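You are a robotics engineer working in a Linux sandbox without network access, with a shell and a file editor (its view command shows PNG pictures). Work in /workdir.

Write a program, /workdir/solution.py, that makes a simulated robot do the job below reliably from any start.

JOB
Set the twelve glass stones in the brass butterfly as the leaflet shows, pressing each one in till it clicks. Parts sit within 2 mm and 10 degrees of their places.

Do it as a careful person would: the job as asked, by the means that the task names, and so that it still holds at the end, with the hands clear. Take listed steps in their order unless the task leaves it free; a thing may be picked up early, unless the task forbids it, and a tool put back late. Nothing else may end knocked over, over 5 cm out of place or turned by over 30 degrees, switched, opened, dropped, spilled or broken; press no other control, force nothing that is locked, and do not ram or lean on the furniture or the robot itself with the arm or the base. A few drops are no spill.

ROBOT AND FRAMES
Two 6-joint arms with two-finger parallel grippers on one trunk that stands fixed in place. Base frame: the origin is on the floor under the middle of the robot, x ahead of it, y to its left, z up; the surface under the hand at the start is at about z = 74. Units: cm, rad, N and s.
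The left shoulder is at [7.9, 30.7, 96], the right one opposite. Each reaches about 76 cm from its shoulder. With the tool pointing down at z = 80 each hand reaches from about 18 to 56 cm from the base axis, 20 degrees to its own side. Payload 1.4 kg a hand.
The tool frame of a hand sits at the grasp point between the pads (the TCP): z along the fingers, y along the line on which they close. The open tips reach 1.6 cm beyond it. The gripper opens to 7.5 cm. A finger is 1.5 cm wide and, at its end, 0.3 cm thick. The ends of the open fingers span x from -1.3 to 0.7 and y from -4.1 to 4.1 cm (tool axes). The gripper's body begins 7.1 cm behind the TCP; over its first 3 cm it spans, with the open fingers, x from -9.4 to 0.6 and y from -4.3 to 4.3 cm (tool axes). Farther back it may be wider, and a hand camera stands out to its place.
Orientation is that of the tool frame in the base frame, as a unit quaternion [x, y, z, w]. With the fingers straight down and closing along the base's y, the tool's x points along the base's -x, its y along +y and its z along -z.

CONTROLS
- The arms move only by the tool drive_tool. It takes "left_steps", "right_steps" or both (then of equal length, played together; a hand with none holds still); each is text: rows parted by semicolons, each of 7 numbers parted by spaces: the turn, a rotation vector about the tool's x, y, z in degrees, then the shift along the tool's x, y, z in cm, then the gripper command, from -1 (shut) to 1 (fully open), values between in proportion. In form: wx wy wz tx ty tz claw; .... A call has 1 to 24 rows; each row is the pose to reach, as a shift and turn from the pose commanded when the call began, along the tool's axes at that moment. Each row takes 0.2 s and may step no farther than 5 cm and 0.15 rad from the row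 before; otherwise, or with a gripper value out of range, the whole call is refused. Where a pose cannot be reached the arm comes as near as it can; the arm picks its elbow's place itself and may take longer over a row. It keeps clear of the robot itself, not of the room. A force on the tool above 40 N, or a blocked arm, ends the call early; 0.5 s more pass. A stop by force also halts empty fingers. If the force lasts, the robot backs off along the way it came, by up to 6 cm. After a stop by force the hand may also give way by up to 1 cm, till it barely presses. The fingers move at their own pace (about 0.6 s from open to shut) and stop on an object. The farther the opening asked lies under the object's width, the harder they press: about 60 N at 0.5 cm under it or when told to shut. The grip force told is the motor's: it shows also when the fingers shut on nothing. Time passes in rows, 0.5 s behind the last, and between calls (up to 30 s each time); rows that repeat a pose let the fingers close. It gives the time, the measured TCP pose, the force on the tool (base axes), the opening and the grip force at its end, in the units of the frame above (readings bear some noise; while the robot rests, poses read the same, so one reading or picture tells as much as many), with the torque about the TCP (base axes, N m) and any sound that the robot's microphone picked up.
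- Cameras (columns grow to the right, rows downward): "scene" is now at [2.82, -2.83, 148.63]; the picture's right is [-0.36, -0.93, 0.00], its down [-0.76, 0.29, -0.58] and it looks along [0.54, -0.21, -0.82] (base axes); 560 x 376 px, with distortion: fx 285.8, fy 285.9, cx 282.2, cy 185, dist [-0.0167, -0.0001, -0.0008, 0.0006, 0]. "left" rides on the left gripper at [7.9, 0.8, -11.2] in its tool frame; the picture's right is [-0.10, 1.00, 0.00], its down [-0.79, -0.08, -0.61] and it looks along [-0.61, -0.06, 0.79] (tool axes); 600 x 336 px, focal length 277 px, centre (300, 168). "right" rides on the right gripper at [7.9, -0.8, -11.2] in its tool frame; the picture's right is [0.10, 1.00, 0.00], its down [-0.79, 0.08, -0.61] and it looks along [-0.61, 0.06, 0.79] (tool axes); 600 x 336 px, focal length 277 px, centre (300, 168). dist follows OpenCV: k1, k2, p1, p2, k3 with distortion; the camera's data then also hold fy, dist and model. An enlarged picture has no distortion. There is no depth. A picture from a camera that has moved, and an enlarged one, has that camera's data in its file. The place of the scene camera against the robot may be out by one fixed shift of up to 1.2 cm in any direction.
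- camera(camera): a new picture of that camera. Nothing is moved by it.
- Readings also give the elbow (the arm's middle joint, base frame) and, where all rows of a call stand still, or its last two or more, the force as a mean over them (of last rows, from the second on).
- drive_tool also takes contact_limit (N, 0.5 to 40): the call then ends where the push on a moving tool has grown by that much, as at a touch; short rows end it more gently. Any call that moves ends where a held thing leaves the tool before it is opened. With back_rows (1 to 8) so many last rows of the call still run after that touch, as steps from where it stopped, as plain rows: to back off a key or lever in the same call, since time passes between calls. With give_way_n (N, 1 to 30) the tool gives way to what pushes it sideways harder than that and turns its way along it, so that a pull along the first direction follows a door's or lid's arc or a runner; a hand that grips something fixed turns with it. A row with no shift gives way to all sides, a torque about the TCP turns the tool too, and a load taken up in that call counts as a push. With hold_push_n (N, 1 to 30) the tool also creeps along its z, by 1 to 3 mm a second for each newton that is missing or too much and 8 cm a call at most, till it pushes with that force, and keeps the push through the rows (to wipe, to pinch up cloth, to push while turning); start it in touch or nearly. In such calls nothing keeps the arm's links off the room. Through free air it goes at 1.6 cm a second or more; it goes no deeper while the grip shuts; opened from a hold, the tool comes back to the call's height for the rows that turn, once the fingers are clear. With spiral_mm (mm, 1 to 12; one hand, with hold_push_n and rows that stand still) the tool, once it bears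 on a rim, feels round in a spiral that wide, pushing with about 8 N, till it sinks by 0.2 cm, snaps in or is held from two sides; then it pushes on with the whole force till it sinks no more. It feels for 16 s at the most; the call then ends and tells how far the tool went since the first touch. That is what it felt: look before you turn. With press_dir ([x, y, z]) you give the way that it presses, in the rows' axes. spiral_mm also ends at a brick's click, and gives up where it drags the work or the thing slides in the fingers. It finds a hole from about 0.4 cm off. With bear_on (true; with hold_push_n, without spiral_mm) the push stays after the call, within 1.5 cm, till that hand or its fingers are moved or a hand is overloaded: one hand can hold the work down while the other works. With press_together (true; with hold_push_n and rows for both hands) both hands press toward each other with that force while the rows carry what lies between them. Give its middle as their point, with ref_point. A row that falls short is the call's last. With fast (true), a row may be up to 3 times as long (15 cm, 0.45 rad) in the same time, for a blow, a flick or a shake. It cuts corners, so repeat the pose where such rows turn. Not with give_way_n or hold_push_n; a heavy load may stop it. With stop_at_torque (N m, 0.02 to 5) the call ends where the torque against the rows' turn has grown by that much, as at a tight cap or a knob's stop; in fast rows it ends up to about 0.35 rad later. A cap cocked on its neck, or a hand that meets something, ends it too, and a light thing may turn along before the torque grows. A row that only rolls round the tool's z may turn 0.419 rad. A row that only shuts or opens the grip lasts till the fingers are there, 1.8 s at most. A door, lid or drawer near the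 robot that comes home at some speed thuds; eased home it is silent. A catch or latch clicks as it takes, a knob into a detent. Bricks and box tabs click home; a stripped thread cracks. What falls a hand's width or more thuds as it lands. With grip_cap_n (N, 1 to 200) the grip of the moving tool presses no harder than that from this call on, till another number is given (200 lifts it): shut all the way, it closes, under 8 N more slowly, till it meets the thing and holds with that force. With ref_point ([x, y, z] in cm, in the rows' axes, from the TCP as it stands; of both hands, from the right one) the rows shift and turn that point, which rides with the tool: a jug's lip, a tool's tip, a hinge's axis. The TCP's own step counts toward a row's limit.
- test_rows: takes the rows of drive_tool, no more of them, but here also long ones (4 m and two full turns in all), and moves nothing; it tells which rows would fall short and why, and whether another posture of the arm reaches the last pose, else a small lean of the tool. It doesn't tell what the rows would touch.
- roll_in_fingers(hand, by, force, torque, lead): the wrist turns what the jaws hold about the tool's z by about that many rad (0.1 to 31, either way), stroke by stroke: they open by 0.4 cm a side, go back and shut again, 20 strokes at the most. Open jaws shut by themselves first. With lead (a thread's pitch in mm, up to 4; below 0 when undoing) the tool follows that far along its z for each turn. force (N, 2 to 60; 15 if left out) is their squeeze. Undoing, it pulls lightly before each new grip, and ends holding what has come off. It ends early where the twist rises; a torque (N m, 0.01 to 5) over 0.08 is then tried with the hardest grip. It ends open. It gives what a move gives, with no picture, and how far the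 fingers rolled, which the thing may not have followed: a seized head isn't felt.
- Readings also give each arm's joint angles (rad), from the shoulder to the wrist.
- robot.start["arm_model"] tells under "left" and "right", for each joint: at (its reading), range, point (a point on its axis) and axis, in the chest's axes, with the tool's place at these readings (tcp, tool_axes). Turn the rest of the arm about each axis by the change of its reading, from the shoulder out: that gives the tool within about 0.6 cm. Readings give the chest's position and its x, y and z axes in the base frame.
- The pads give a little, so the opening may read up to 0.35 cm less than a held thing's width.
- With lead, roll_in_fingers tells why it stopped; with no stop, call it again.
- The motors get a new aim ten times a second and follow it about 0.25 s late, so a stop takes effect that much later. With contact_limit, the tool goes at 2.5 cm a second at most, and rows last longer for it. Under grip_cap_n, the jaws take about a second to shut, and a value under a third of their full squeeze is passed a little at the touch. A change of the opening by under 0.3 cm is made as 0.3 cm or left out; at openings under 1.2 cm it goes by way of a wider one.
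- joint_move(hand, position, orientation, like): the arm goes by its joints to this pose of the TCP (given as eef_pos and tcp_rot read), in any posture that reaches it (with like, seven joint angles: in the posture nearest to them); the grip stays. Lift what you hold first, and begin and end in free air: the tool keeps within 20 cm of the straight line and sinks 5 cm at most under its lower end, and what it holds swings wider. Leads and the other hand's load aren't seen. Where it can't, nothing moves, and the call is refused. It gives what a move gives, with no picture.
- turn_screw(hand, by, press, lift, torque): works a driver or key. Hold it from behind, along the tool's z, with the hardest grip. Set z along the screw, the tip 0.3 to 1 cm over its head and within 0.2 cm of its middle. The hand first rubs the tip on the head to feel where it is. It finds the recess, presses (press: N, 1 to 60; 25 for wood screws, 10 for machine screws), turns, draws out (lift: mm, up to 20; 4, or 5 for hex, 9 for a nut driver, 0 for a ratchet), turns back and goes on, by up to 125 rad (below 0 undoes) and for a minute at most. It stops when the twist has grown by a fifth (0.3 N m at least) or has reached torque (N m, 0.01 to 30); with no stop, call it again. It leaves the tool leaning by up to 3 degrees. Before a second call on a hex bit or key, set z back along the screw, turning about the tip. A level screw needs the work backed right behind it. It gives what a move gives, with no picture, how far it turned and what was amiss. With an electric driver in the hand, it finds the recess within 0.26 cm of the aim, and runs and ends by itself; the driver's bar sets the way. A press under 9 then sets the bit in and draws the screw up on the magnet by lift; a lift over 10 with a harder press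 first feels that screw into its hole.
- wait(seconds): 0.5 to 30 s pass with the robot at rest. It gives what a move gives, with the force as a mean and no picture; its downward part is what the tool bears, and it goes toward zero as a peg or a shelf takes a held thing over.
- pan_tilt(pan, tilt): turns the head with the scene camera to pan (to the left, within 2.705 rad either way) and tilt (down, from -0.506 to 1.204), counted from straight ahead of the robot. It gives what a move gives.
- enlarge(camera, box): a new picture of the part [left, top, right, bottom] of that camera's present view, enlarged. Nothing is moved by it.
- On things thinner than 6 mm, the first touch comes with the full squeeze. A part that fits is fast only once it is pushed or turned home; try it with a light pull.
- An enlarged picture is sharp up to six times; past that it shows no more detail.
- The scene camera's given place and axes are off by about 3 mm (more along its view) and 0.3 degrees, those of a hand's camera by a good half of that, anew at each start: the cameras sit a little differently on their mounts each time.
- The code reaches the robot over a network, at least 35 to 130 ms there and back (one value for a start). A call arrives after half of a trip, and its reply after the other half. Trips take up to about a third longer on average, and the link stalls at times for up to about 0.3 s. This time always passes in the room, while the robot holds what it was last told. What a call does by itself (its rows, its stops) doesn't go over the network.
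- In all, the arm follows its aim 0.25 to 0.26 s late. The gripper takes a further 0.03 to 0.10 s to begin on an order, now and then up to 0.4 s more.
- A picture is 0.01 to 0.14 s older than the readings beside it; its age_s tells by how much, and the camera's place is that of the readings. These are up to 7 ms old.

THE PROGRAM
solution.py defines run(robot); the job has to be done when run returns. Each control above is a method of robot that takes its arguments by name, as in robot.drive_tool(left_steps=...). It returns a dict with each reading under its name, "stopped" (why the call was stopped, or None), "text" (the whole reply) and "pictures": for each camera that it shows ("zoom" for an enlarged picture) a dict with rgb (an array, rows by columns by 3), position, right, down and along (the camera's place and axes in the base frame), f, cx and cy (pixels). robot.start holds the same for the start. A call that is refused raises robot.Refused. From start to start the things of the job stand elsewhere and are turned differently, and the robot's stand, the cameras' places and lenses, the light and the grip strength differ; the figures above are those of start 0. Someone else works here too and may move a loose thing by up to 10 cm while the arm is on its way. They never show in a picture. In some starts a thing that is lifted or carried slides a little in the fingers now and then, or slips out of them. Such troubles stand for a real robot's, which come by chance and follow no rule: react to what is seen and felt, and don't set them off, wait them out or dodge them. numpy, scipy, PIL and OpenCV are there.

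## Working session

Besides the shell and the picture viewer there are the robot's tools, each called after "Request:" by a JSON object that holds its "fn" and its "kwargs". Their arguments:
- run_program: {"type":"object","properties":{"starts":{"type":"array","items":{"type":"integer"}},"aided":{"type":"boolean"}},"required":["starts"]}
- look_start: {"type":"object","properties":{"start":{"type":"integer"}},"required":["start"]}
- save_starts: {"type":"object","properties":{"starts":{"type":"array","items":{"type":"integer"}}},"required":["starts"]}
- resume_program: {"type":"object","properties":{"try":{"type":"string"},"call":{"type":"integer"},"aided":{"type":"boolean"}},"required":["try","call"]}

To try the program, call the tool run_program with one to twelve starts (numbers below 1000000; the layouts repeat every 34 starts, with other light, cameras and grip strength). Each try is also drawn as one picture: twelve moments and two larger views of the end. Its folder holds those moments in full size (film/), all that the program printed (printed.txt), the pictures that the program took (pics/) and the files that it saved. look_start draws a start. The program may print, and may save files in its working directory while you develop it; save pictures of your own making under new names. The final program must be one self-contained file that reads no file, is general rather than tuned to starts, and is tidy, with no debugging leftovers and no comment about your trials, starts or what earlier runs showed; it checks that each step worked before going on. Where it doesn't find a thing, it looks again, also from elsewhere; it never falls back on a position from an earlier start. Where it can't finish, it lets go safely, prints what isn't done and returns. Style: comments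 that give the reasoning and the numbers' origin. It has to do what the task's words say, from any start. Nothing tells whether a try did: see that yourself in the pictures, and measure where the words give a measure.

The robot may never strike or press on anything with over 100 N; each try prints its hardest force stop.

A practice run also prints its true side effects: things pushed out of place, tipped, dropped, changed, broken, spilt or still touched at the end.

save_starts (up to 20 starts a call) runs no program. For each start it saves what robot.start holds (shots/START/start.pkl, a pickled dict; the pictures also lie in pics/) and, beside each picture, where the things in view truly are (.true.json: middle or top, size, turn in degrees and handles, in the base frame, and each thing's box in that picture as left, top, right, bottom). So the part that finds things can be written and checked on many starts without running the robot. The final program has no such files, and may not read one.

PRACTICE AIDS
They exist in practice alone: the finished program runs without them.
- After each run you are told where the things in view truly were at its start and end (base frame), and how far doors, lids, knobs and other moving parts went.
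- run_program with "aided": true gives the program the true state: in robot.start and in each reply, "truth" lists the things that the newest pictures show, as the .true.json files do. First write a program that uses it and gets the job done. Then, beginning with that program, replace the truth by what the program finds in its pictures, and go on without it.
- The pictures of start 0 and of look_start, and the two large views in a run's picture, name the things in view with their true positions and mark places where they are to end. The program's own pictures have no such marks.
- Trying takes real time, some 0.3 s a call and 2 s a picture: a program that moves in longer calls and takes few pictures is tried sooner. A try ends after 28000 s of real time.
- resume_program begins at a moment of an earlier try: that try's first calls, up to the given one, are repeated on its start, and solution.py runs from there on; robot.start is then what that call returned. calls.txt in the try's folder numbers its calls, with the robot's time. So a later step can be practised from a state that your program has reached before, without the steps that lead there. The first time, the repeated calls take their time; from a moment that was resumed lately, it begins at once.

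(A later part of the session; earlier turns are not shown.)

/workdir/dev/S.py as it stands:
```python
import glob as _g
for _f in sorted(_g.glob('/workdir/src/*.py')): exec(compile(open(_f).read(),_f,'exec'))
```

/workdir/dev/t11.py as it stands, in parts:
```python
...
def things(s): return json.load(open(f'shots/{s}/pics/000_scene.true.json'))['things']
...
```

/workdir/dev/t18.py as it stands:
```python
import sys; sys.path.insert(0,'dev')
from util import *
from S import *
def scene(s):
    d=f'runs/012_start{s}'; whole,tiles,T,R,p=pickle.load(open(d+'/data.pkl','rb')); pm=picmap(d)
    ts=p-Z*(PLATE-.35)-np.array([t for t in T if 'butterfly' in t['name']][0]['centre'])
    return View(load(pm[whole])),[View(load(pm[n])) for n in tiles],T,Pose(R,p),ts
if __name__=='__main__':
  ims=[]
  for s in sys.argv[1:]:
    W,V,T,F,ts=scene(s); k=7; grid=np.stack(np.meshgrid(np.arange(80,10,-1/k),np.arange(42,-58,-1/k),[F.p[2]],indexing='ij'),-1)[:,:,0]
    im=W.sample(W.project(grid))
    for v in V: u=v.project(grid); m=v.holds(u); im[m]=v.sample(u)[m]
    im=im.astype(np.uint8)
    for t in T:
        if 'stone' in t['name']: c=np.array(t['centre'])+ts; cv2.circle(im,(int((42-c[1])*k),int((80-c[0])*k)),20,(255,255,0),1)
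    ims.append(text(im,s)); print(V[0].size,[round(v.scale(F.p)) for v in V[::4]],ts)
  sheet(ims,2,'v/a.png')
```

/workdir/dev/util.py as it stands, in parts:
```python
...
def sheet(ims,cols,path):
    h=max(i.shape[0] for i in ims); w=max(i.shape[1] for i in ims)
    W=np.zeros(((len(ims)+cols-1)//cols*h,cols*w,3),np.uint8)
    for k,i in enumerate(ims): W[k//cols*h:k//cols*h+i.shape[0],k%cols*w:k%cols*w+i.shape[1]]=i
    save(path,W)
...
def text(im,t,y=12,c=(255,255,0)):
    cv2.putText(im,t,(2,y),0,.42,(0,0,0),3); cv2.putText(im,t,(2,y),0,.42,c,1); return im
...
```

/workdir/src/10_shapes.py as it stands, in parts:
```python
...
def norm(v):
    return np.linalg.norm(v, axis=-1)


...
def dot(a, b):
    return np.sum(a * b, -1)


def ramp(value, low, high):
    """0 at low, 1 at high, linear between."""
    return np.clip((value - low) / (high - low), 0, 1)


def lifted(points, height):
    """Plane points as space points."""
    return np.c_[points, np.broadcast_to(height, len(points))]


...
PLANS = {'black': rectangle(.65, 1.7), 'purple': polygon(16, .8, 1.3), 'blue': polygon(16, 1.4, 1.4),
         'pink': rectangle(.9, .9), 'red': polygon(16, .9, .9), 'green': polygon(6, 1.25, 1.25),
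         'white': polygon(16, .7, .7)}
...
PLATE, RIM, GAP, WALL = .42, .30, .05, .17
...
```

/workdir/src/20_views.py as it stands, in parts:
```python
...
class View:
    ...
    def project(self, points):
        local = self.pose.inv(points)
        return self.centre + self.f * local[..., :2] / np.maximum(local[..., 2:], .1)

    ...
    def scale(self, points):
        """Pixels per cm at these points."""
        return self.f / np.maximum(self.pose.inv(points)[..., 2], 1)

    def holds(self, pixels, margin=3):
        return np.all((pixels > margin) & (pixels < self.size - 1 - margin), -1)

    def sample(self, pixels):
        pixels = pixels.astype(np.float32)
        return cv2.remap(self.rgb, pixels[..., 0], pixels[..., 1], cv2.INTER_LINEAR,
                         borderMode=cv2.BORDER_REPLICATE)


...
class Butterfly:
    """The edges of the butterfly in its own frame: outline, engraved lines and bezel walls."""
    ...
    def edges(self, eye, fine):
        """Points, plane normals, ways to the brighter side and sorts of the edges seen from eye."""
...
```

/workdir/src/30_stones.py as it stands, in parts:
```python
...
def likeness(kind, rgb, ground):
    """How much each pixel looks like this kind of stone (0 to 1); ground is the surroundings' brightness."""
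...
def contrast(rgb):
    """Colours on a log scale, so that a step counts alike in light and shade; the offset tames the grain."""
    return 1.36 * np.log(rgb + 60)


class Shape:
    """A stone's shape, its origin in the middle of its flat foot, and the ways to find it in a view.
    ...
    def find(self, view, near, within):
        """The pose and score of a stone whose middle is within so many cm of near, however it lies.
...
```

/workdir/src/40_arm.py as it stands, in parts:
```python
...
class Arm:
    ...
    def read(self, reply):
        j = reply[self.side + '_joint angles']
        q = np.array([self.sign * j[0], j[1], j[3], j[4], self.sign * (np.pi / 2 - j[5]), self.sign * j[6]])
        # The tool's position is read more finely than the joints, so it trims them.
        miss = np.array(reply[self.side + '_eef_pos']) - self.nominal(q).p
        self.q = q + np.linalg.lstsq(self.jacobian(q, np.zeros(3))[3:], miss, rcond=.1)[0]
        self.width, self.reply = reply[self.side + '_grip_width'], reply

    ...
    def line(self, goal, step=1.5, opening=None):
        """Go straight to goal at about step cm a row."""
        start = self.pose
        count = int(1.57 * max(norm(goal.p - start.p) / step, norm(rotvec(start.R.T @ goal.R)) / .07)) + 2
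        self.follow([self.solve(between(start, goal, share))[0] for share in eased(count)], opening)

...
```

```bash
cd /workdir; cat > src/36_chart.py <<'E'


# ---------------------------------------------------------------- seeing the table as a whole

FINE = 6   # cells a cm; the smallest stone is then 8 cells wide
# The chart covers what the hands can reach on the table before the robot.
CORNER = np.array([12, -58])
CELLS = CORNER + np.stack(np.meshgrid(np.arange(70 * FINE), np.arange(104 * FINE), indexing='ij'), -1) / FINE
BOARD = .8   # thickness of the bead board


def disc(radius):
    side = 2 * int(radius * FINE) + 1
    return cv2.getStructuringElement(cv2.MORPH_ELLIPSE, (side, side))


def paint(chart, outline, value):
    cv2.fillPoly(chart, [np.int32((outline[:, 1::-1] - CORNER[::-1]) * FINE * 16)], value, cv2.LINE_8, 4)
    return chart


def read_chart(chart, points):
    index = np.clip(np.int32((points[..., :2] - CORNER) * FINE + .5), 0, np.array(chart.shape[:2]) - 1)
    return chart[index[..., 0], index[..., 1]]


def from_above(views, height):
    """The level at this height, each cell taken from the view that shows it best; black where none does."""
    points = np.dstack([CELLS, np.full(CELLS.shape[:2], height)])
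    rgb, best = np.zeros(points.shape, np.float32), np.zeros(points.shape[:2])
    for view in views:
        pixels = view.project(points)
        fineness = view.scale(points) * view.holds(pixels, 5)
        better = fineness > best
        rgb[better], best[better] = view.sample(pixels)[better], fineness[better]
    return rgb


def surfaces(rgb):
    """Masks of the bare table and of the bead board, and the table's colour.

    Both are even patches between edges. The table is the largest one near the grey axis, with those of
    its colour; paper is brighter, and the board is both brighter and yellower.
    """
    smooth = cv2.GaussianBlur(contrast(cv2.medianBlur(rgb, 5)), (0, 0), 1)
    edge = np.sqrt(sum(dot(g, g) for g in (cv2.Sobel(smooth, -1, *axes) / 8 for axes in ((1, 0), (0, 1)))))
    even = cv2.morphologyEx(np.uint8((edge < .03) & (rgb.max(-1) > 70)), cv2.MORPH_OPEN, disc(.5))
    count, labels, stats, _ = cv2.connectedComponentsWithStats(even, connectivity=4)
    patches = [(labels == i, np.median(rgb[labels == i], 0)) for i in np.argsort(-stats[1:, -1]) + 1
               if stats[i, -1] > 25 * FINE ** 2]
    grey = next((colour for _, colour in patches if colour.min() > .75 * colour.max()), np.full(3, 150.))
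    table, board = np.zeros((2, *even.shape), np.uint8)
    for mask, colour in patches:
        red, green, blue = np.log(colour / grey)
        if abs(red - blue) < .06 and abs(green - blue) < .06 and -.25 < green < .1:
            table[mask] = 1
        elif .13 < red - blue < .45 and .08 < green - blue < .3 and red > 0 and mask.sum() > 100 * FINE ** 2:
            paint(board, cv2.boxPoints(cv2.minAreaRect(np.float32(CELLS[mask]))), 1)
    return cv2.dilate(table, disc(.3)), cv2.dilate(board, disc(.3)), grey


def blobs(rgb, grey, area):
    """For each kind, the places within area that stand out like such a stone, as (strength, place)."""
    rgb = rgb * grey.mean() / grey
    around = cv2.medianBlur(np.uint8(np.clip(rgb.min(-1), 0, 255)), 6 * FINE + 1)
    found = {}
    for kind, plan in PLANS.items():
        if kind == 'white':
            like = ramp(rgb.min(-1) / np.maximum(around, .8 * grey.mean()), 1.05, 1.25)
        else:
            like = likeness(kind, rgb, grey.mean())
        inner, outer = (disc(r).astype(np.float32) for r in (.7 * norm(plan).mean() ** .5, norm(plan).max() + 1.3))
        ring = outer - np.pad(disc(norm(plan).max() + .7), (len(outer) - len(disc(norm(plan).max() + .7))) // 2)
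        like = np.float32(like)
        strength = (cv2.filter2D(like, -1, inner / inner.sum()) - 2 * cv2.filter2D(like, -1, ring / ring.sum()))
        strength = cv2.GaussianBlur(strength, (0, 0), .25 * FINE) * area
        peaks = (strength > .1) & (strength == cv2.dilate(strength, disc(1.3)))
        found[kind] = sorted(zip(strength[peaks], CELLS[peaks]), key=lambda blob: -blob[0])
    return found
E
cat > dev/t22.py <<'E'
import sys; sys.path.insert(0,'dev')
from t18 import *
import time
ims=[]; bf=Butterfly()
for s in sys.argv[1:]:
    W,V,T,F,ts=scene(s); t0=time.time(); h=F.p[2]-PLATE
    rgb=from_above([W]+V,h+.4); table,board,grey=surfaces(rgb)
    fly=paint(np.zeros_like(table),F(lifted(bf.outline,0)),1)
    area=cv2.morphologyEx(table|board|fly,cv2.MORPH_CLOSE,disc(2.5))
    fo=blobs(from_above([W]+V,h+1),grey,area); line=''
    for k,b in fo.items():
        tr=[np.array(t['centre'])[:2]+ts[:2] for t in T if 'stone' in t['name'] and k in t['name']]
        d=[min([norm(p-x) for x in tr]+[99]) for _,p in b]
        line+=' %s:'%k[:3]+','.join(('%.2f'%a if e<1 else 'F%.2f'%a) for (a,p),e in zip(b[:4],d))+('' if sum(e<1 for e in d)>=len(tr) else ' MISS')
    print(s,line,'%.1fs'%(time.time()-t0))
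    im=rgb.copy(); im[table>0]*=[.7,1,.7]; im[board>0]*=[.7,.7,1.3]; im[area==0]*=.5
    ims.append(text(cv2.resize(np.uint8(np.clip(im,0,255))[::-1,::-1].copy(),None,fx=.6,fy=.6,interpolation=cv2.INTER_AREA),s))
sheet(ims,4,'v/a.png')
E
python3 dev/t22.py 0 3 5 6 8 9 10 13 16 19 26 27
```

```text
0  bla:0.73,F0.37,F0.36,F0.29 pur:0.93,F0.21,F0.17 blu:1.00,0.87 pin:0.72,F0.56,0.54,F0.48 red:0.96,0.91 gre:0.98,0.87 whi:F0.86,0.80,F0.77,F0.76 0.5s
3  bla:0.92,F0.28,F0.28,F0.22 pur:0.92 blu:1.00,0.99 pin:0.95,0.93,F0.54,F0.49 red:0.95,0.86,F0.27,F0.16 gre:0.98 whi:F0.86,F0.82,F0.78,F0.77 0.6s
5  bla:0.97,F0.37,F0.33,F0.26 pur:0.94 blu:0.89,F0.60 MISS pin:0.96,F0.57,F0.11 MISS red:0.95 MISS gre:0.98,0.68 whi:F0.85,F0.78,0.74,F0.73 0.5s
6  bla:0.95,F0.43,F0.34,F0.33 pur:0.91,F0.19,F0.14 blu:0.99,0.98 pin:0.70,F0.55,F0.52,0.44 red:0.92,0.91 gre:0.99,0.98 whi:F0.88,0.85,F0.80,F0.73 0.6s
8  bla:0.56,F0.45,F0.45,F0.29 pur:0.98 blu:0.89,0.88 pin:0.90,0.83,F0.57,F0.50 red:0.96,0.88 gre:0.99,0.98 whi:F0.88,F0.87,F0.76,0.73 0.6s
9  bla:0.94,F0.32,F0.27,F0.27 pur:0.97 blu:0.98,0.94 pin:0.94,0.84,F0.57,F0.55 red:0.95,0.95 gre:0.98,0.98 whi:F0.85,0.75,0.74,F0.74 0.5s
10  bla:0.70,F0.40,F0.37,F0.33 pur:0.98,F0.19 blu:1.00,0.99 pin:0.89,0.77,F0.55,F0.50 red:0.94,0.92 gre:0.99,0.98 whi:0.89,F0.87,F0.78,0.76 0.6s
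13  bla:F0.28,F0.25,F0.22,F0.22 MISS pur:0.91 blu:0.99,0.89 pin:0.97,0.70,F0.60,F0.44 red:0.95,0.95,F0.21 gre:0.98,0.88 whi:F0.88,F0.87,F0.85,F0.83 0.6s
16  bla:0.71,F0.37,F0.34,F0.33 pur:0.93,F0.21,F0.15 blu:1.00,0.98 pin:0.73,0.65,F0.59,F0.49 red:0.96,0.88 gre:0.99,0.93 whi:F0.87,F0.85,F0.79,F0.78 0.5s
19  bla:0.85,F0.30,F0.28,F0.22 pur:0.89 blu:1.00,1.00 pin:0.97,0.94,F0.53,F0.50 red:0.92,0.88 gre:0.84,0.84 whi:0.86,F0.84,F0.79,F0.75 0.5s
26  bla:0.89,F0.38,F0.31,F0.31 pur:0.92,F0.19,F0.16 blu:0.94,0.92 pin:0.81,0.70,F0.55,F0.53 red:0.95,0.88 gre:0.98,0.98 whi:F0.88,F0.86,0.82,F0.77 0.5s
27  bla:0.94,F0.34,F0.33,F0.25 pur:0.90 blu:0.98,0.98 pin:0.97,0.87,F0.59,F0.58 red:0.96,0.95 gre:0.98,0.98 whi:0.89,F0.88,F0.81,0.75 0.5s
```

View /workdir/v/a.png

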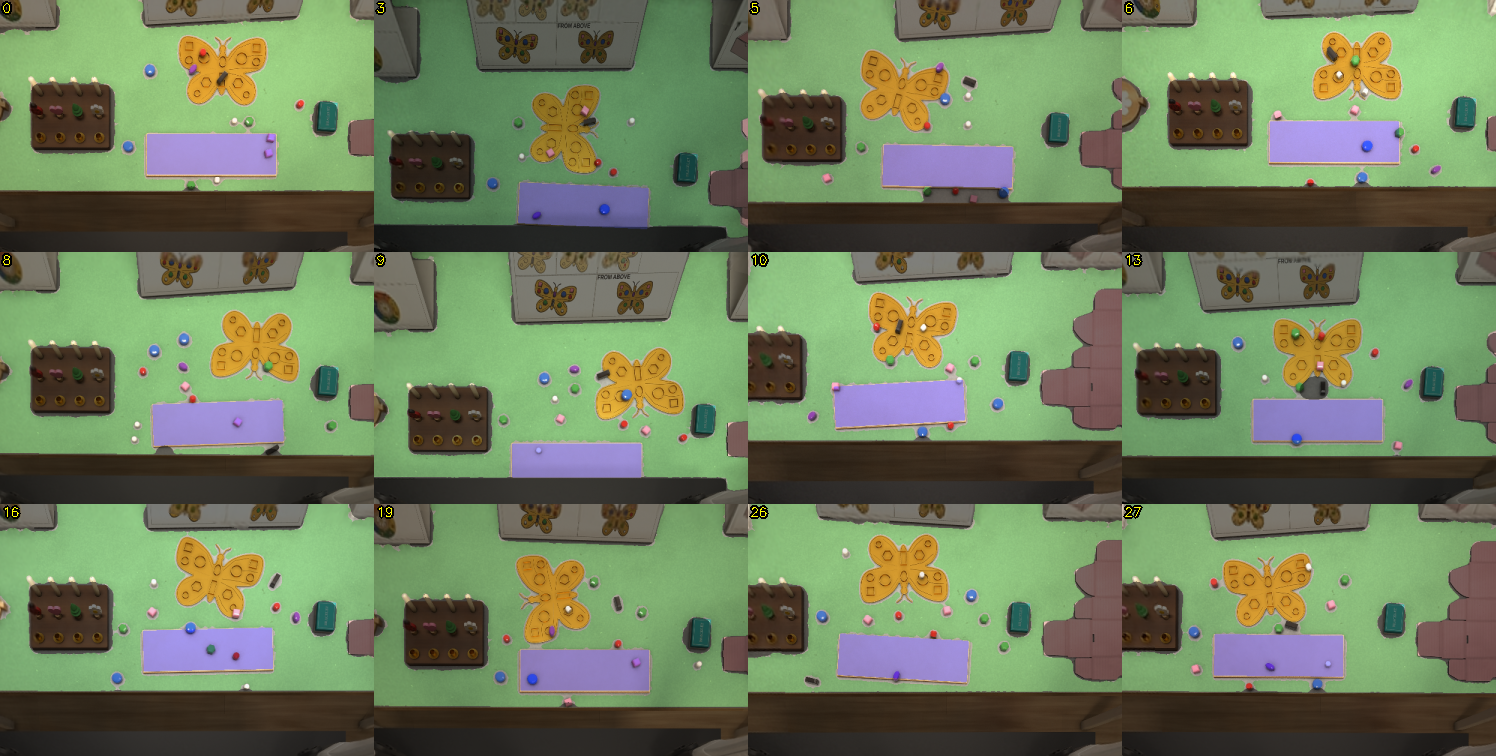

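```bash
cd /workdir; python3 - <<'E'
s=open('src/36_chart.py').read()
a=s.index('def surfaces'); 
s=s[:a]+'''class Chart:
    """The table from above: masks of the bare table, the bead board and the other things on it."""

    def __init__(self, views, level, wings):
        rgb = from_above(views, level + BOARD / 2)
        wings = paint(np.zeros(rgb.shape[:2], np.uint8), wings, 1)
        self.table, self.board, self.grey = self.surfaces(rgb, wings)
        bare = self.table | self.board | cv2.dilate(wings, disc(.5))
        # The table's top runs from its near edge to the back of the chart.
        top = cv2.convexHull(np.float32(np.r_[CELLS[bare > 0], CELLS[-1]]))[:, 0]
        self.top = paint(np.zeros_like(bare), top, 1)
        # Whatever is thicker than a stone with its shadow is another thing, and so is all that hangs on it.
        rest = cv2.morphologyEx(cv2.erode(self.top, disc(1)) & ~bare, cv2.MORPH_OPEN, disc(.35))
        labels = cv2.connectedComponents(rest)[1]
        self.things = np.uint8(np.isin(labels, labels[cv2.erode(rest, disc(2.2)) > 0]))

    @staticmethod
    def surfaces(rgb, wings):
        """Masks of the bare table and of the board, and the table's colour.

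        Both are even patches between edges. The table is the largest one that is nearly grey, with those
        of its colour; paper is brighter, and the board is both brighter and yellower.
        """
        smooth = cv2.GaussianBlur(contrast(cv2.medianBlur(rgb, 5)), (0, 0), 1)
        edge = np.sqrt(sum(dot(g, g) for g in (cv2.Sobel(smooth, -1, *axes) / 8 for axes in ((1, 0), (0, 1)))))
        even = cv2.morphologyEx(np.uint8((edge < .03) & (rgb.max(-1) > 70)), cv2.MORPH_OPEN, disc(.5))
        _, labels, stats, _ = cv2.connectedComponentsWithStats(even, connectivity=4)
        patches = [(labels == i, np.median(rgb[labels == i], 0)) for i in np.argsort(-stats[1:, -1]) + 1
                   if stats[i, -1] > 2 * FINE ** 2]
        grey = next((colour for _, colour in patches if colour.min() > .75 * colour.max()), np.full(3, 150.))
        table, board = np.zeros((2, *even.shape), np.uint8)
        for mask, colour in patches:
            red, green, blue = np.log(colour / grey)
            area = mask.sum() / FINE ** 2
            if abs(red - blue) < .08 and abs(green - blue) < .06 and -.3 < green < .1:
                # Scraps count only before the butterfly's back; behind it they could be shaded paper.
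                table[mask] = area > 100 or CELLS[mask][:, 0].max() < CELLS[wings > 0][:, 0].max()
            elif .13 < red - blue < .45 and .08 < green - blue < .3 and red > 0 and area > 150:
                paint(board, cv2.boxPoints(cv2.minAreaRect(np.float32(CELLS[mask]))), 1)
        return cv2.dilate(table, disc(.35)), cv2.dilate(board, disc(.35)), grey


def blobs(views, level, grey):
    """For each kind, the places that stand out like such a stone, as (strength from 0 to 1, place)."""
    rgb = from_above(views, level + 1) * grey.mean() / grey
    around = cv2.medianBlur(np.uint8(np.clip(rgb.min(-1), 0, 255)), 6 * FINE + 1)
    found = {}
    for kind, plan in PLANS.items():
        like = np.float32(likeness(kind, rgb, grey.mean()))
        if kind == 'white':
            like *= ramp(rgb.min(-1) / np.maximum(around, .8 * grey.mean()), 1.05, 1.25)
        core, radius = np.float32(disc(.7 * norm(plan).mean() ** .5)), norm(plan).max()
        ring = np.float32(disc(radius + .7 + 4 / FINE) - np.pad(disc(radius + .7), 4))
        strength = cv2.filter2D(like, -1, core / core.sum()) - 2 * cv2.filter2D(like, -1, ring / ring.sum())
        strength = cv2.GaussianBlur(strength, (0, 0), .25 * FINE)
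        peaks = (strength > .2) & (strength == cv2.dilate(strength, disc(1.3)))
        found[kind] = list(zip(strength[peaks], CELLS[peaks]))
    return found
'''
open('src/36_chart.py','w').write(s)
E
cat > dev/t22.py <<'E'
import sys; sys.path.insert(0,'dev')
from t18 import *
import time
ims=[]; bf=Butterfly()
for s in sys.argv[1:]:
    W,V,T,F,ts=scene(s); t0=time.time(); h=F.p[2]-PLATE
    C=Chart([W]+V,h,F(lifted(bf.outline,0))); area=cv2.dilate(C.top,disc(1))&~cv2.dilate(C.things,disc(1))
    fo=blobs([W]+V,h,C.grey); line=''
    for k,b in fo.items():
        b=sorted([x for x in b if read_chart(area,x[1])],key=lambda x:-x[0])
        tr=[np.array(t['centre'])[:2]+ts[:2] for t in T if 'stone' in t['name'] and k in t['name']]
        d=[min([norm(p-x) for x in tr]+[99]) for _,p in b]
        line+=' %s:'%k[:3]+','.join(('%.2f'%a if e<1 else 'F%.2f(%d,%d)'%(a,*p)) for (a,p),e in zip(b[:3],d))+('' if sum(e<1 for e in d)>=len(tr) else ' MISS')
    print(s,line.replace('0.','.'))
    im=from_above([W]+V,h+.4); im[C.table>0]*=[.7,1,.7]; im[C.board>0]*=[.7,.7,1.3]; im[C.things>0]*=[1.3,.6,.6]; im[C.top==0]*=.5
    ims.append(text(cv2.resize(np.uint8(np.clip(im,0,255))[::-1,::-1].copy(),None,fx=.55,fy=.55,interpolation=cv2.INTER_AREA),s))
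sheet(ims,4,'v/a.png')
E
python3 dev/t22.py 0 3 5 6 8 9 10 13 16 19 26 27
```

```text
0  bla:.73,F.37(61,-7),F.36(46,-22) pur:.93,F.21(43,-29) blu:1.00,.87 pin:.72,F.56(52,-37),.54 red:.96,.91 gre:.98,.87 whi:F.86(60,-24),.80,F.77(68,-14)
3  bla:.93,F.30(81,40),F.28(46,5) pur:.92 blu:1.00,.99 pin:.95,.93,F.54(34,-20) red:.95,.86,F.27(49,-12) gre:.98 whi:F.86(54,-6),F.78(37,-5),F.77(43,-13)
5  bla:.97,F.37(61,-7),F.33(39,14) pur:.95 blu:.89 MISS pin:.96,F.57(46,-3) MISS red:.95 MISS gre:.98 MISS whi:F.85(56,12),F.78(61,0),.74
6  bla:.95,F.43(48,2),F.34(43,-30) pur:.91 blu:.98 MISS pin:.70,F.55(40,-35),.44 red:.91 MISS gre:.99,.98 whi:F.88(64,-27),.85,F.80(64,-10)
8  bla:F.45(32,-45),F.45(48,-27),F.28(48,-5) MISS pur:.98 blu:.89,.88 pin:.90,.83,F.57(48,6) red:.96,.88 gre:.99,.98 whi:F.88(56,-33),F.87(56,-16),F.76(49,-22)
9  bla:.94,F.32(40,-23),F.27(48,-9) pur:.97 blu:.98,.94 pin:.94,.84,F.55(33,-23) red:.95 MISS gre:.98,.98 whi:F.85(46,-35),.75,.74
10  bla:.70,F.40(35,27),F.37(50,6) pur:.98 blu:1.00 MISS pin:.89,.77,F.50(60,10) red:.92 MISS gre:.99,.98 whi:.89,F.87(57,-7),F.78(65,-2)
13  bla:.65,F.28(42,-3),F.25(28,-2) pur:.91 blu:.99,.89 pin:.97,.70,F.60(53,-24) red:.95,.95,F.21(49,-8) gre:.98,.88 whi:F.87(50,-9),F.87(52,0),F.85(52,-16)
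16  bla:.71,F.37(45,11),F.34(49,-35) pur:.93,F.21(52,3) blu:1.00,.98 pin:.73,.65,F.59(52,-30) red:.96,.88 gre:.99,.93 whi:F.87(57,-21),F.85(61,-5),F.79(51,-19) MISS
19  bla:.85,F.30(58,-14),F.28(50,-27) pur:.90 blu:1.00,1.00 pin:.97,F.53(44,9),F.50(42,-21) MISS red:.92,.88 gre:.84,.84 whi:.86,F.84(64,-4),F.79(47,-6)
26  bla:.89,F.38(32,4),F.31(48,-19) pur:.92 blu:.94,.92 pin:.81,.70,F.55(45,-5) red:.95,.88 gre:.98,.98 whi:F.88(64,-5),F.86(64,11),.82
27  bla:.94,F.34(44,25),F.33(59,-15) pur:.90 blu:.98 MISS pin:.97,.87,F.59(59,20) red:.95 MISS gre:.98,.98 whi:.89,F.88(57,-3),F.81(55,13)
```

View /workdir/v/a.png

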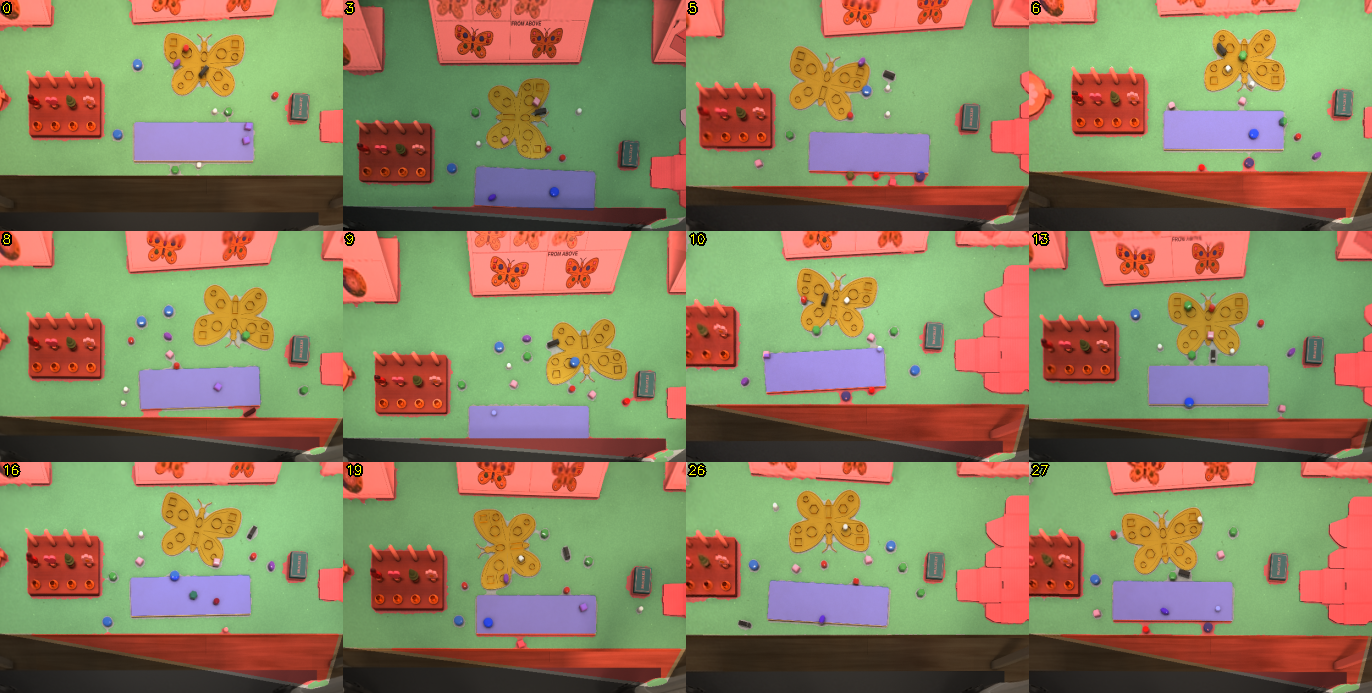

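```bash
cd /workdir; python3 - <<'E'
s=open('src/36_chart.py').read()
a=s.index('class Chart'); 
s=s[:a]+'''class Chart:
    """The table from above: masks of its top, the bare part, the bead board and the other things."""

    def __init__(self, views, level, outline):
        self.level = level
        wings = paint(np.zeros(CELLS.shape[:2], np.uint8), outline, 1)
        self.find_surfaces(from_above(views, level + BOARD / 2), wings)
        self.bare = self.table | self.board | cv2.dilate(wings, disc(.5))
        # The table's top runs from its near edge to the back of the chart.
        self.top = paint(np.zeros_like(wings), cv2.convexHull(np.float32(np.r_[CELLS[self.bare > 0], CELLS[-1]]))[:, 0], 1)
        # Whatever is thicker than a stone with its shadow is another thing, and so is all that hangs on it.
        rest = cv2.morphologyEx(cv2.erode(self.top, disc(1)) & ~self.bare, cv2.MORPH_OPEN, disc(.35))
        labels = cv2.connectedComponents(rest)[1]
        self.things = np.uint8(np.isin(labels, labels[cv2.erode(rest, disc(2.2)) > 0]))

    def find_surfaces(self, rgb, wings):
        """Table and board are even patches between edges.

        The table is the largest patch that is nearly grey, with others of its colour; paper is brighter,
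        and the board is both brighter and yellower.
        """
        smooth = cv2.GaussianBlur(contrast(cv2.medianBlur(rgb, 5)), (0, 0), 1)
        edge = np.sqrt(sum(dot(g, g) for g in (cv2.Sobel(smooth, -1, *axes) / 8 for axes in ((1, 0), (0, 1)))))
        even = cv2.morphologyEx(np.uint8((edge < .03) & (rgb.max(-1) > 70)), cv2.MORPH_OPEN, disc(.5))
        _, labels, stats, _ = cv2.connectedComponentsWithStats(even, connectivity=4)
        patches = [(labels == i, np.median(rgb[labels == i], 0)) for i in np.argsort(-stats[1:, -1]) + 1
                   if stats[i, -1] > 2 * FINE ** 2]
        self.grey = next((colour for _, colour in patches if colour.min() > .75 * colour.max()), np.full(3, 150.))
        table, scraps, board = np.zeros((3, *even.shape), np.uint8)
        for mask, colour in patches:
            red, green, blue = np.log(colour / self.grey)
            area = mask.sum() / FINE ** 2
            if abs(red - blue) < .08 and abs(green - blue) < .06 and -.3 < green < .1:
                (table if area > 200 else scraps)[mask] = 1
            elif .13 < red - blue < .45 and .08 < green - blue < .3 and red > 0 and area > 150:
                paint(board, cv2.boxPoints(cv2.minAreaRect(np.float32(CELLS[mask]))), 1)
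        # Scraps count only where the board or the butterfly can have cut them off.
        table |= scraps & (cv2.dilate(board, disc(6)) | cv2.dilate(wings, disc(2)))
        self.table, self.board = cv2.dilate(table, disc(.35)), cv2.dilate(board, disc(.35))

    def blobs(self, views, hidden=False):
        """Places that stand out like a stone, as (strength from 0 to 1, kind, place), the strongest first."""
        rgb = from_above(views, self.level + 1) * self.grey.mean() / self.grey
        weight = self.table + np.float32(1e-3)
        ground = cv2.GaussianBlur(np.float32(rgb.min(-1)) * weight, (0, 0), 4 * FINE) / cv2.GaussianBlur(weight, (0, 0), 4 * FINE)
        # A stone has bare ground round it, unlike its picture in the leaflet or a figure on the tray.
        room = cv2.filter2D(np.float32(self.bare), -1, disc(4) / disc(4).sum()) > .25
        trust = np.where(self.things, .5, 1) * room * cv2.dilate(self.top, disc(1))
        found = []
        for kind, plan in PLANS.items():
            like = np.float32(likeness(kind, rgb, self.grey.mean()))
            if kind == 'white':
                like *= ramp(rgb.min(-1) / np.maximum(ground, 1), 1.05, 1.25)
            core, radius = disc(.7 * norm(plan).mean() ** .5), norm(plan).max()
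            ring = disc(radius + .7 + 4 / FINE) - np.pad(disc(radius + .7), 4)
            strength = cv2.filter2D(like, -1, core / core.sum()) - 2 * cv2.filter2D(like, -1, ring / ring.sum())
            strength = cv2.GaussianBlur(strength, (0, 0), .25 * FINE)
            peaks = (strength * trust > .2) & (strength == cv2.dilate(strength, disc(1.3)))
            found += [(value, kind, place) for value, place in zip((strength * trust)[peaks], CELLS[peaks])]
        # One place holds one stone. Pale colours and highlights also look white, so white yields to them.
        kept = []
        for blob in sorted(found, key=lambda blob: -blob[0] * (.5 if blob[1] == 'white' else 1)):
            if all(norm(blob[2] - other[2]) > 1.3 for other in kept):
                kept.append(blob)
        return sorted(kept, key=lambda blob: -blob[0])
'''
open('src/36_chart.py','w').write(s)
E
cat > dev/t22.py <<'E'
import sys; sys.path.insert(0,'dev')
from t18 import *
import time
ims=[]; bf=Butterfly()
for s in sys.argv[1:]:
    W,V,T,F,ts=scene(s); t0=time.time(); h=F.p[2]-PLATE
    C=Chart([W]+V,h,F(lifted(bf.outline,0))); fo=C.blobs([W]+V); line=''
    for k in PLANS:
        b=[(a,p) for a,kk,p in fo if kk==k]
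        tr=[np.array(t['centre'])[:2]+ts[:2] for t in T if 'stone' in t['name'] and k in t['name']]
        d=[min([norm(p-x) for x in tr]+[99]) for _,p in b]
        line+=' %s:'%k[:3]+','.join(('%.2f'%a if e<1 else 'F%.2f(%d,%d)'%(a,*p)) for (a,p),e in zip(b[:len(tr)+1],d))+('' if sum(e<1 for e in d)>=len(tr) else ' MISS')
    print(s,line.replace('0.','.'),'%.1f'%(time.time()-t0))
    im=from_above([W]+V,h+.4); im[C.table>0]*=[.7,1,.7]; im[C.board>0]*=[.7,.7,1.3]; im[C.things>0]*=[1.3,.6,.6]; im[C.top==0]*=.5
    ims.append(text(cv2.resize(np.uint8(np.clip(im,0,255))[::-1,::-1].copy(),None,fx=.55,fy=.55,interpolation=cv2.INTER_AREA),s))
sheet(ims,4,'v/a.png')
E
python3 dev/t22.py 0 3 5 6 8 9 10 13 16 19 26 27
```

```text
0  bla:.73,F.37(61,-7) pur:.93 blu:1.00,.87 pin:.72,.54 red:.96,.91 gre:.98,.87 whi:.82,.55,F.24(59,37) 0.6
3  bla:.93,F.52(17,-50) pur:.92 blu:1.00,.99 pin:.95,.93,F.21(47,-58) red:.95,.86 gre:.98 whi:.76,.73,F.26(14,-54) 0.6
5  bla:.97,F.21(37,39) pur:.95 blu:.99,.89 pin:.96,.96 red:.95,.92 gre:.99,.98 whi:.72,.72 0.6
6  bla:.95,F.33(33,-40) pur:.91 blu:.99,.98 pin:.70,.44 red:.95,.91 gre:.99,.98 whi:.55,.52,F.25(80,-58) 0.6
8  bla:.71,F.45(48,-27) pur:.98 blu:.89,.88 pin:.90,.83 red:.96,.88 gre:.99,.98 whi:.73,.73 0.6
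9  bla:.94,F.46(17,-50) pur:.97 blu:.98,.94 pin:.94,.84 red:.95,.47 gre:.98,.98 whi:.74,.72,F.37(15,-56) 0.7
10  bla:.70,F.37(50,6) pur:.98 blu:1.00,.99 pin:.89,.77 red:.94,.92 gre:.99,.98 whi:.61,.61 0.6
13  bla:.65,F.25(28,-2) pur:.91 blu:.99,.89 pin:.97,.70 red:.95,.95,F.21(49,-8) gre:.98,.88 whi:.74,.71,F.24(55,41) 0.7
16  bla:.71,F.23(41,35) pur:.93 blu:1.00,.98 pin:.73,.65 red:.96,.88 gre:.99,.93 whi:.72,.59,F.21(60,31) 0.7
19  bla:.85,F.30(58,-14) pur:.90 blu:1.00,1.00 pin:.97,.97 red:.92,.88 gre:.84,.84 whi:.78,.72,F.23(56,37) 0.6
26  bla:.89,F.38(32,4) pur:.92 blu:.94,.92 pin:.81,.70 red:.95,.88 gre:.98,.98 whi:.61,.58,F.29(81,45) 0.7
27  bla:.94,F.34(44,25) pur:.90 blu:.98,.98 pin:.97,.87 red:.96,.95 gre:.98,.98 whi:.79,.72,F.40(81,45) 0.6
```

```bash
cd /workdir; cat > dev/t23.py <<'E'
import sys; sys.path.insert(0,'dev')
from t18 import *
bf=Butterfly(); SH={k:Shape(k) for k in PLANS}; cv2.setNumThreads(1)
for s in sys.argv[1:]:
    W,V,T,F,ts=scene(s); h=F.p[2]-PLATE
    C=Chart([W]+V,h,F(lifted(bf.outline,0))); fo=C.blobs([W]+V); line=''
    for k in PLANS:
        tr=[t for t in T if 'stone' in t['name'] and k in t['name']]
        for a,p in [(a,p) for a,kk,p in fo if kk==k][:len(tr)+1]:
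            if a>.8: continue
            P=np.r_[p,h+1]; v=min(V,key=lambda v:np.abs((v.project(P)-v.size/2)/v.size).max())
            pose,sc=SH[k].find(v,P,.6); t=[t for t in tr if norm((np.array(t['centre'])+ts-P)[:2])<1]
            line+=' %s%s%.2f'%(k[:2],':' if t else ':F',sc)+('(%d/%d)'%(np.degrees(np.arccos(pose.R[2,2])),t[0]['tilt']) if t else '')
    print(s,line.replace('0.','.'),flush=True)
E
export OMP_NUM_THREADS=1; (python3 dev/t23.py 0 3 6 8 9 & python3 dev/t23.py 10 13 16 26 27; wait)
```

```text
10  bl:.56(1/0) bl:F.31 pi:.73(2/0) wh:.84(18/0) wh:.64(92/90)
0  bl:.54(1/0) bl:F.28 pi:.74(2/0) pi:.58(2/0) wh:.88(3/0) wh:F.15
3  bl:F.45 pi:F.23 wh:.89(3/0) wh:.89(3/0) wh:F.00
13  bl:.67(4/0) bl:F.25 pi:.63(3/0) re:F.38 wh:.83(4/0) wh:.68(4/0) wh:F.00
6  bl:F.37 pi:.77(0/0) pi:.66(56/53) wh:.86(10/90) wh:.63(88/90) wh:F.00
16  bl:.67(1/0) bl:F.33 pi:.93(0/0) pi:.65(4/0) wh:.88(152/0) wh:.88(6/0) wh:F.52
8  bl:.74(93/90) bl:F.37 wh:.82(154/0) wh:.83(157/0)
26  bl:F.20 pi:.78(0/0) wh:.85(1/0) wh:.63(39/16) wh:F.00
9  bl:F.39 re:.80(2/0) wh:.94(153/0) wh:.84(2/0) wh:F.00
27  bl:F.40 wh:.80(90/90) wh:.83(175/0) wh:F.00
```

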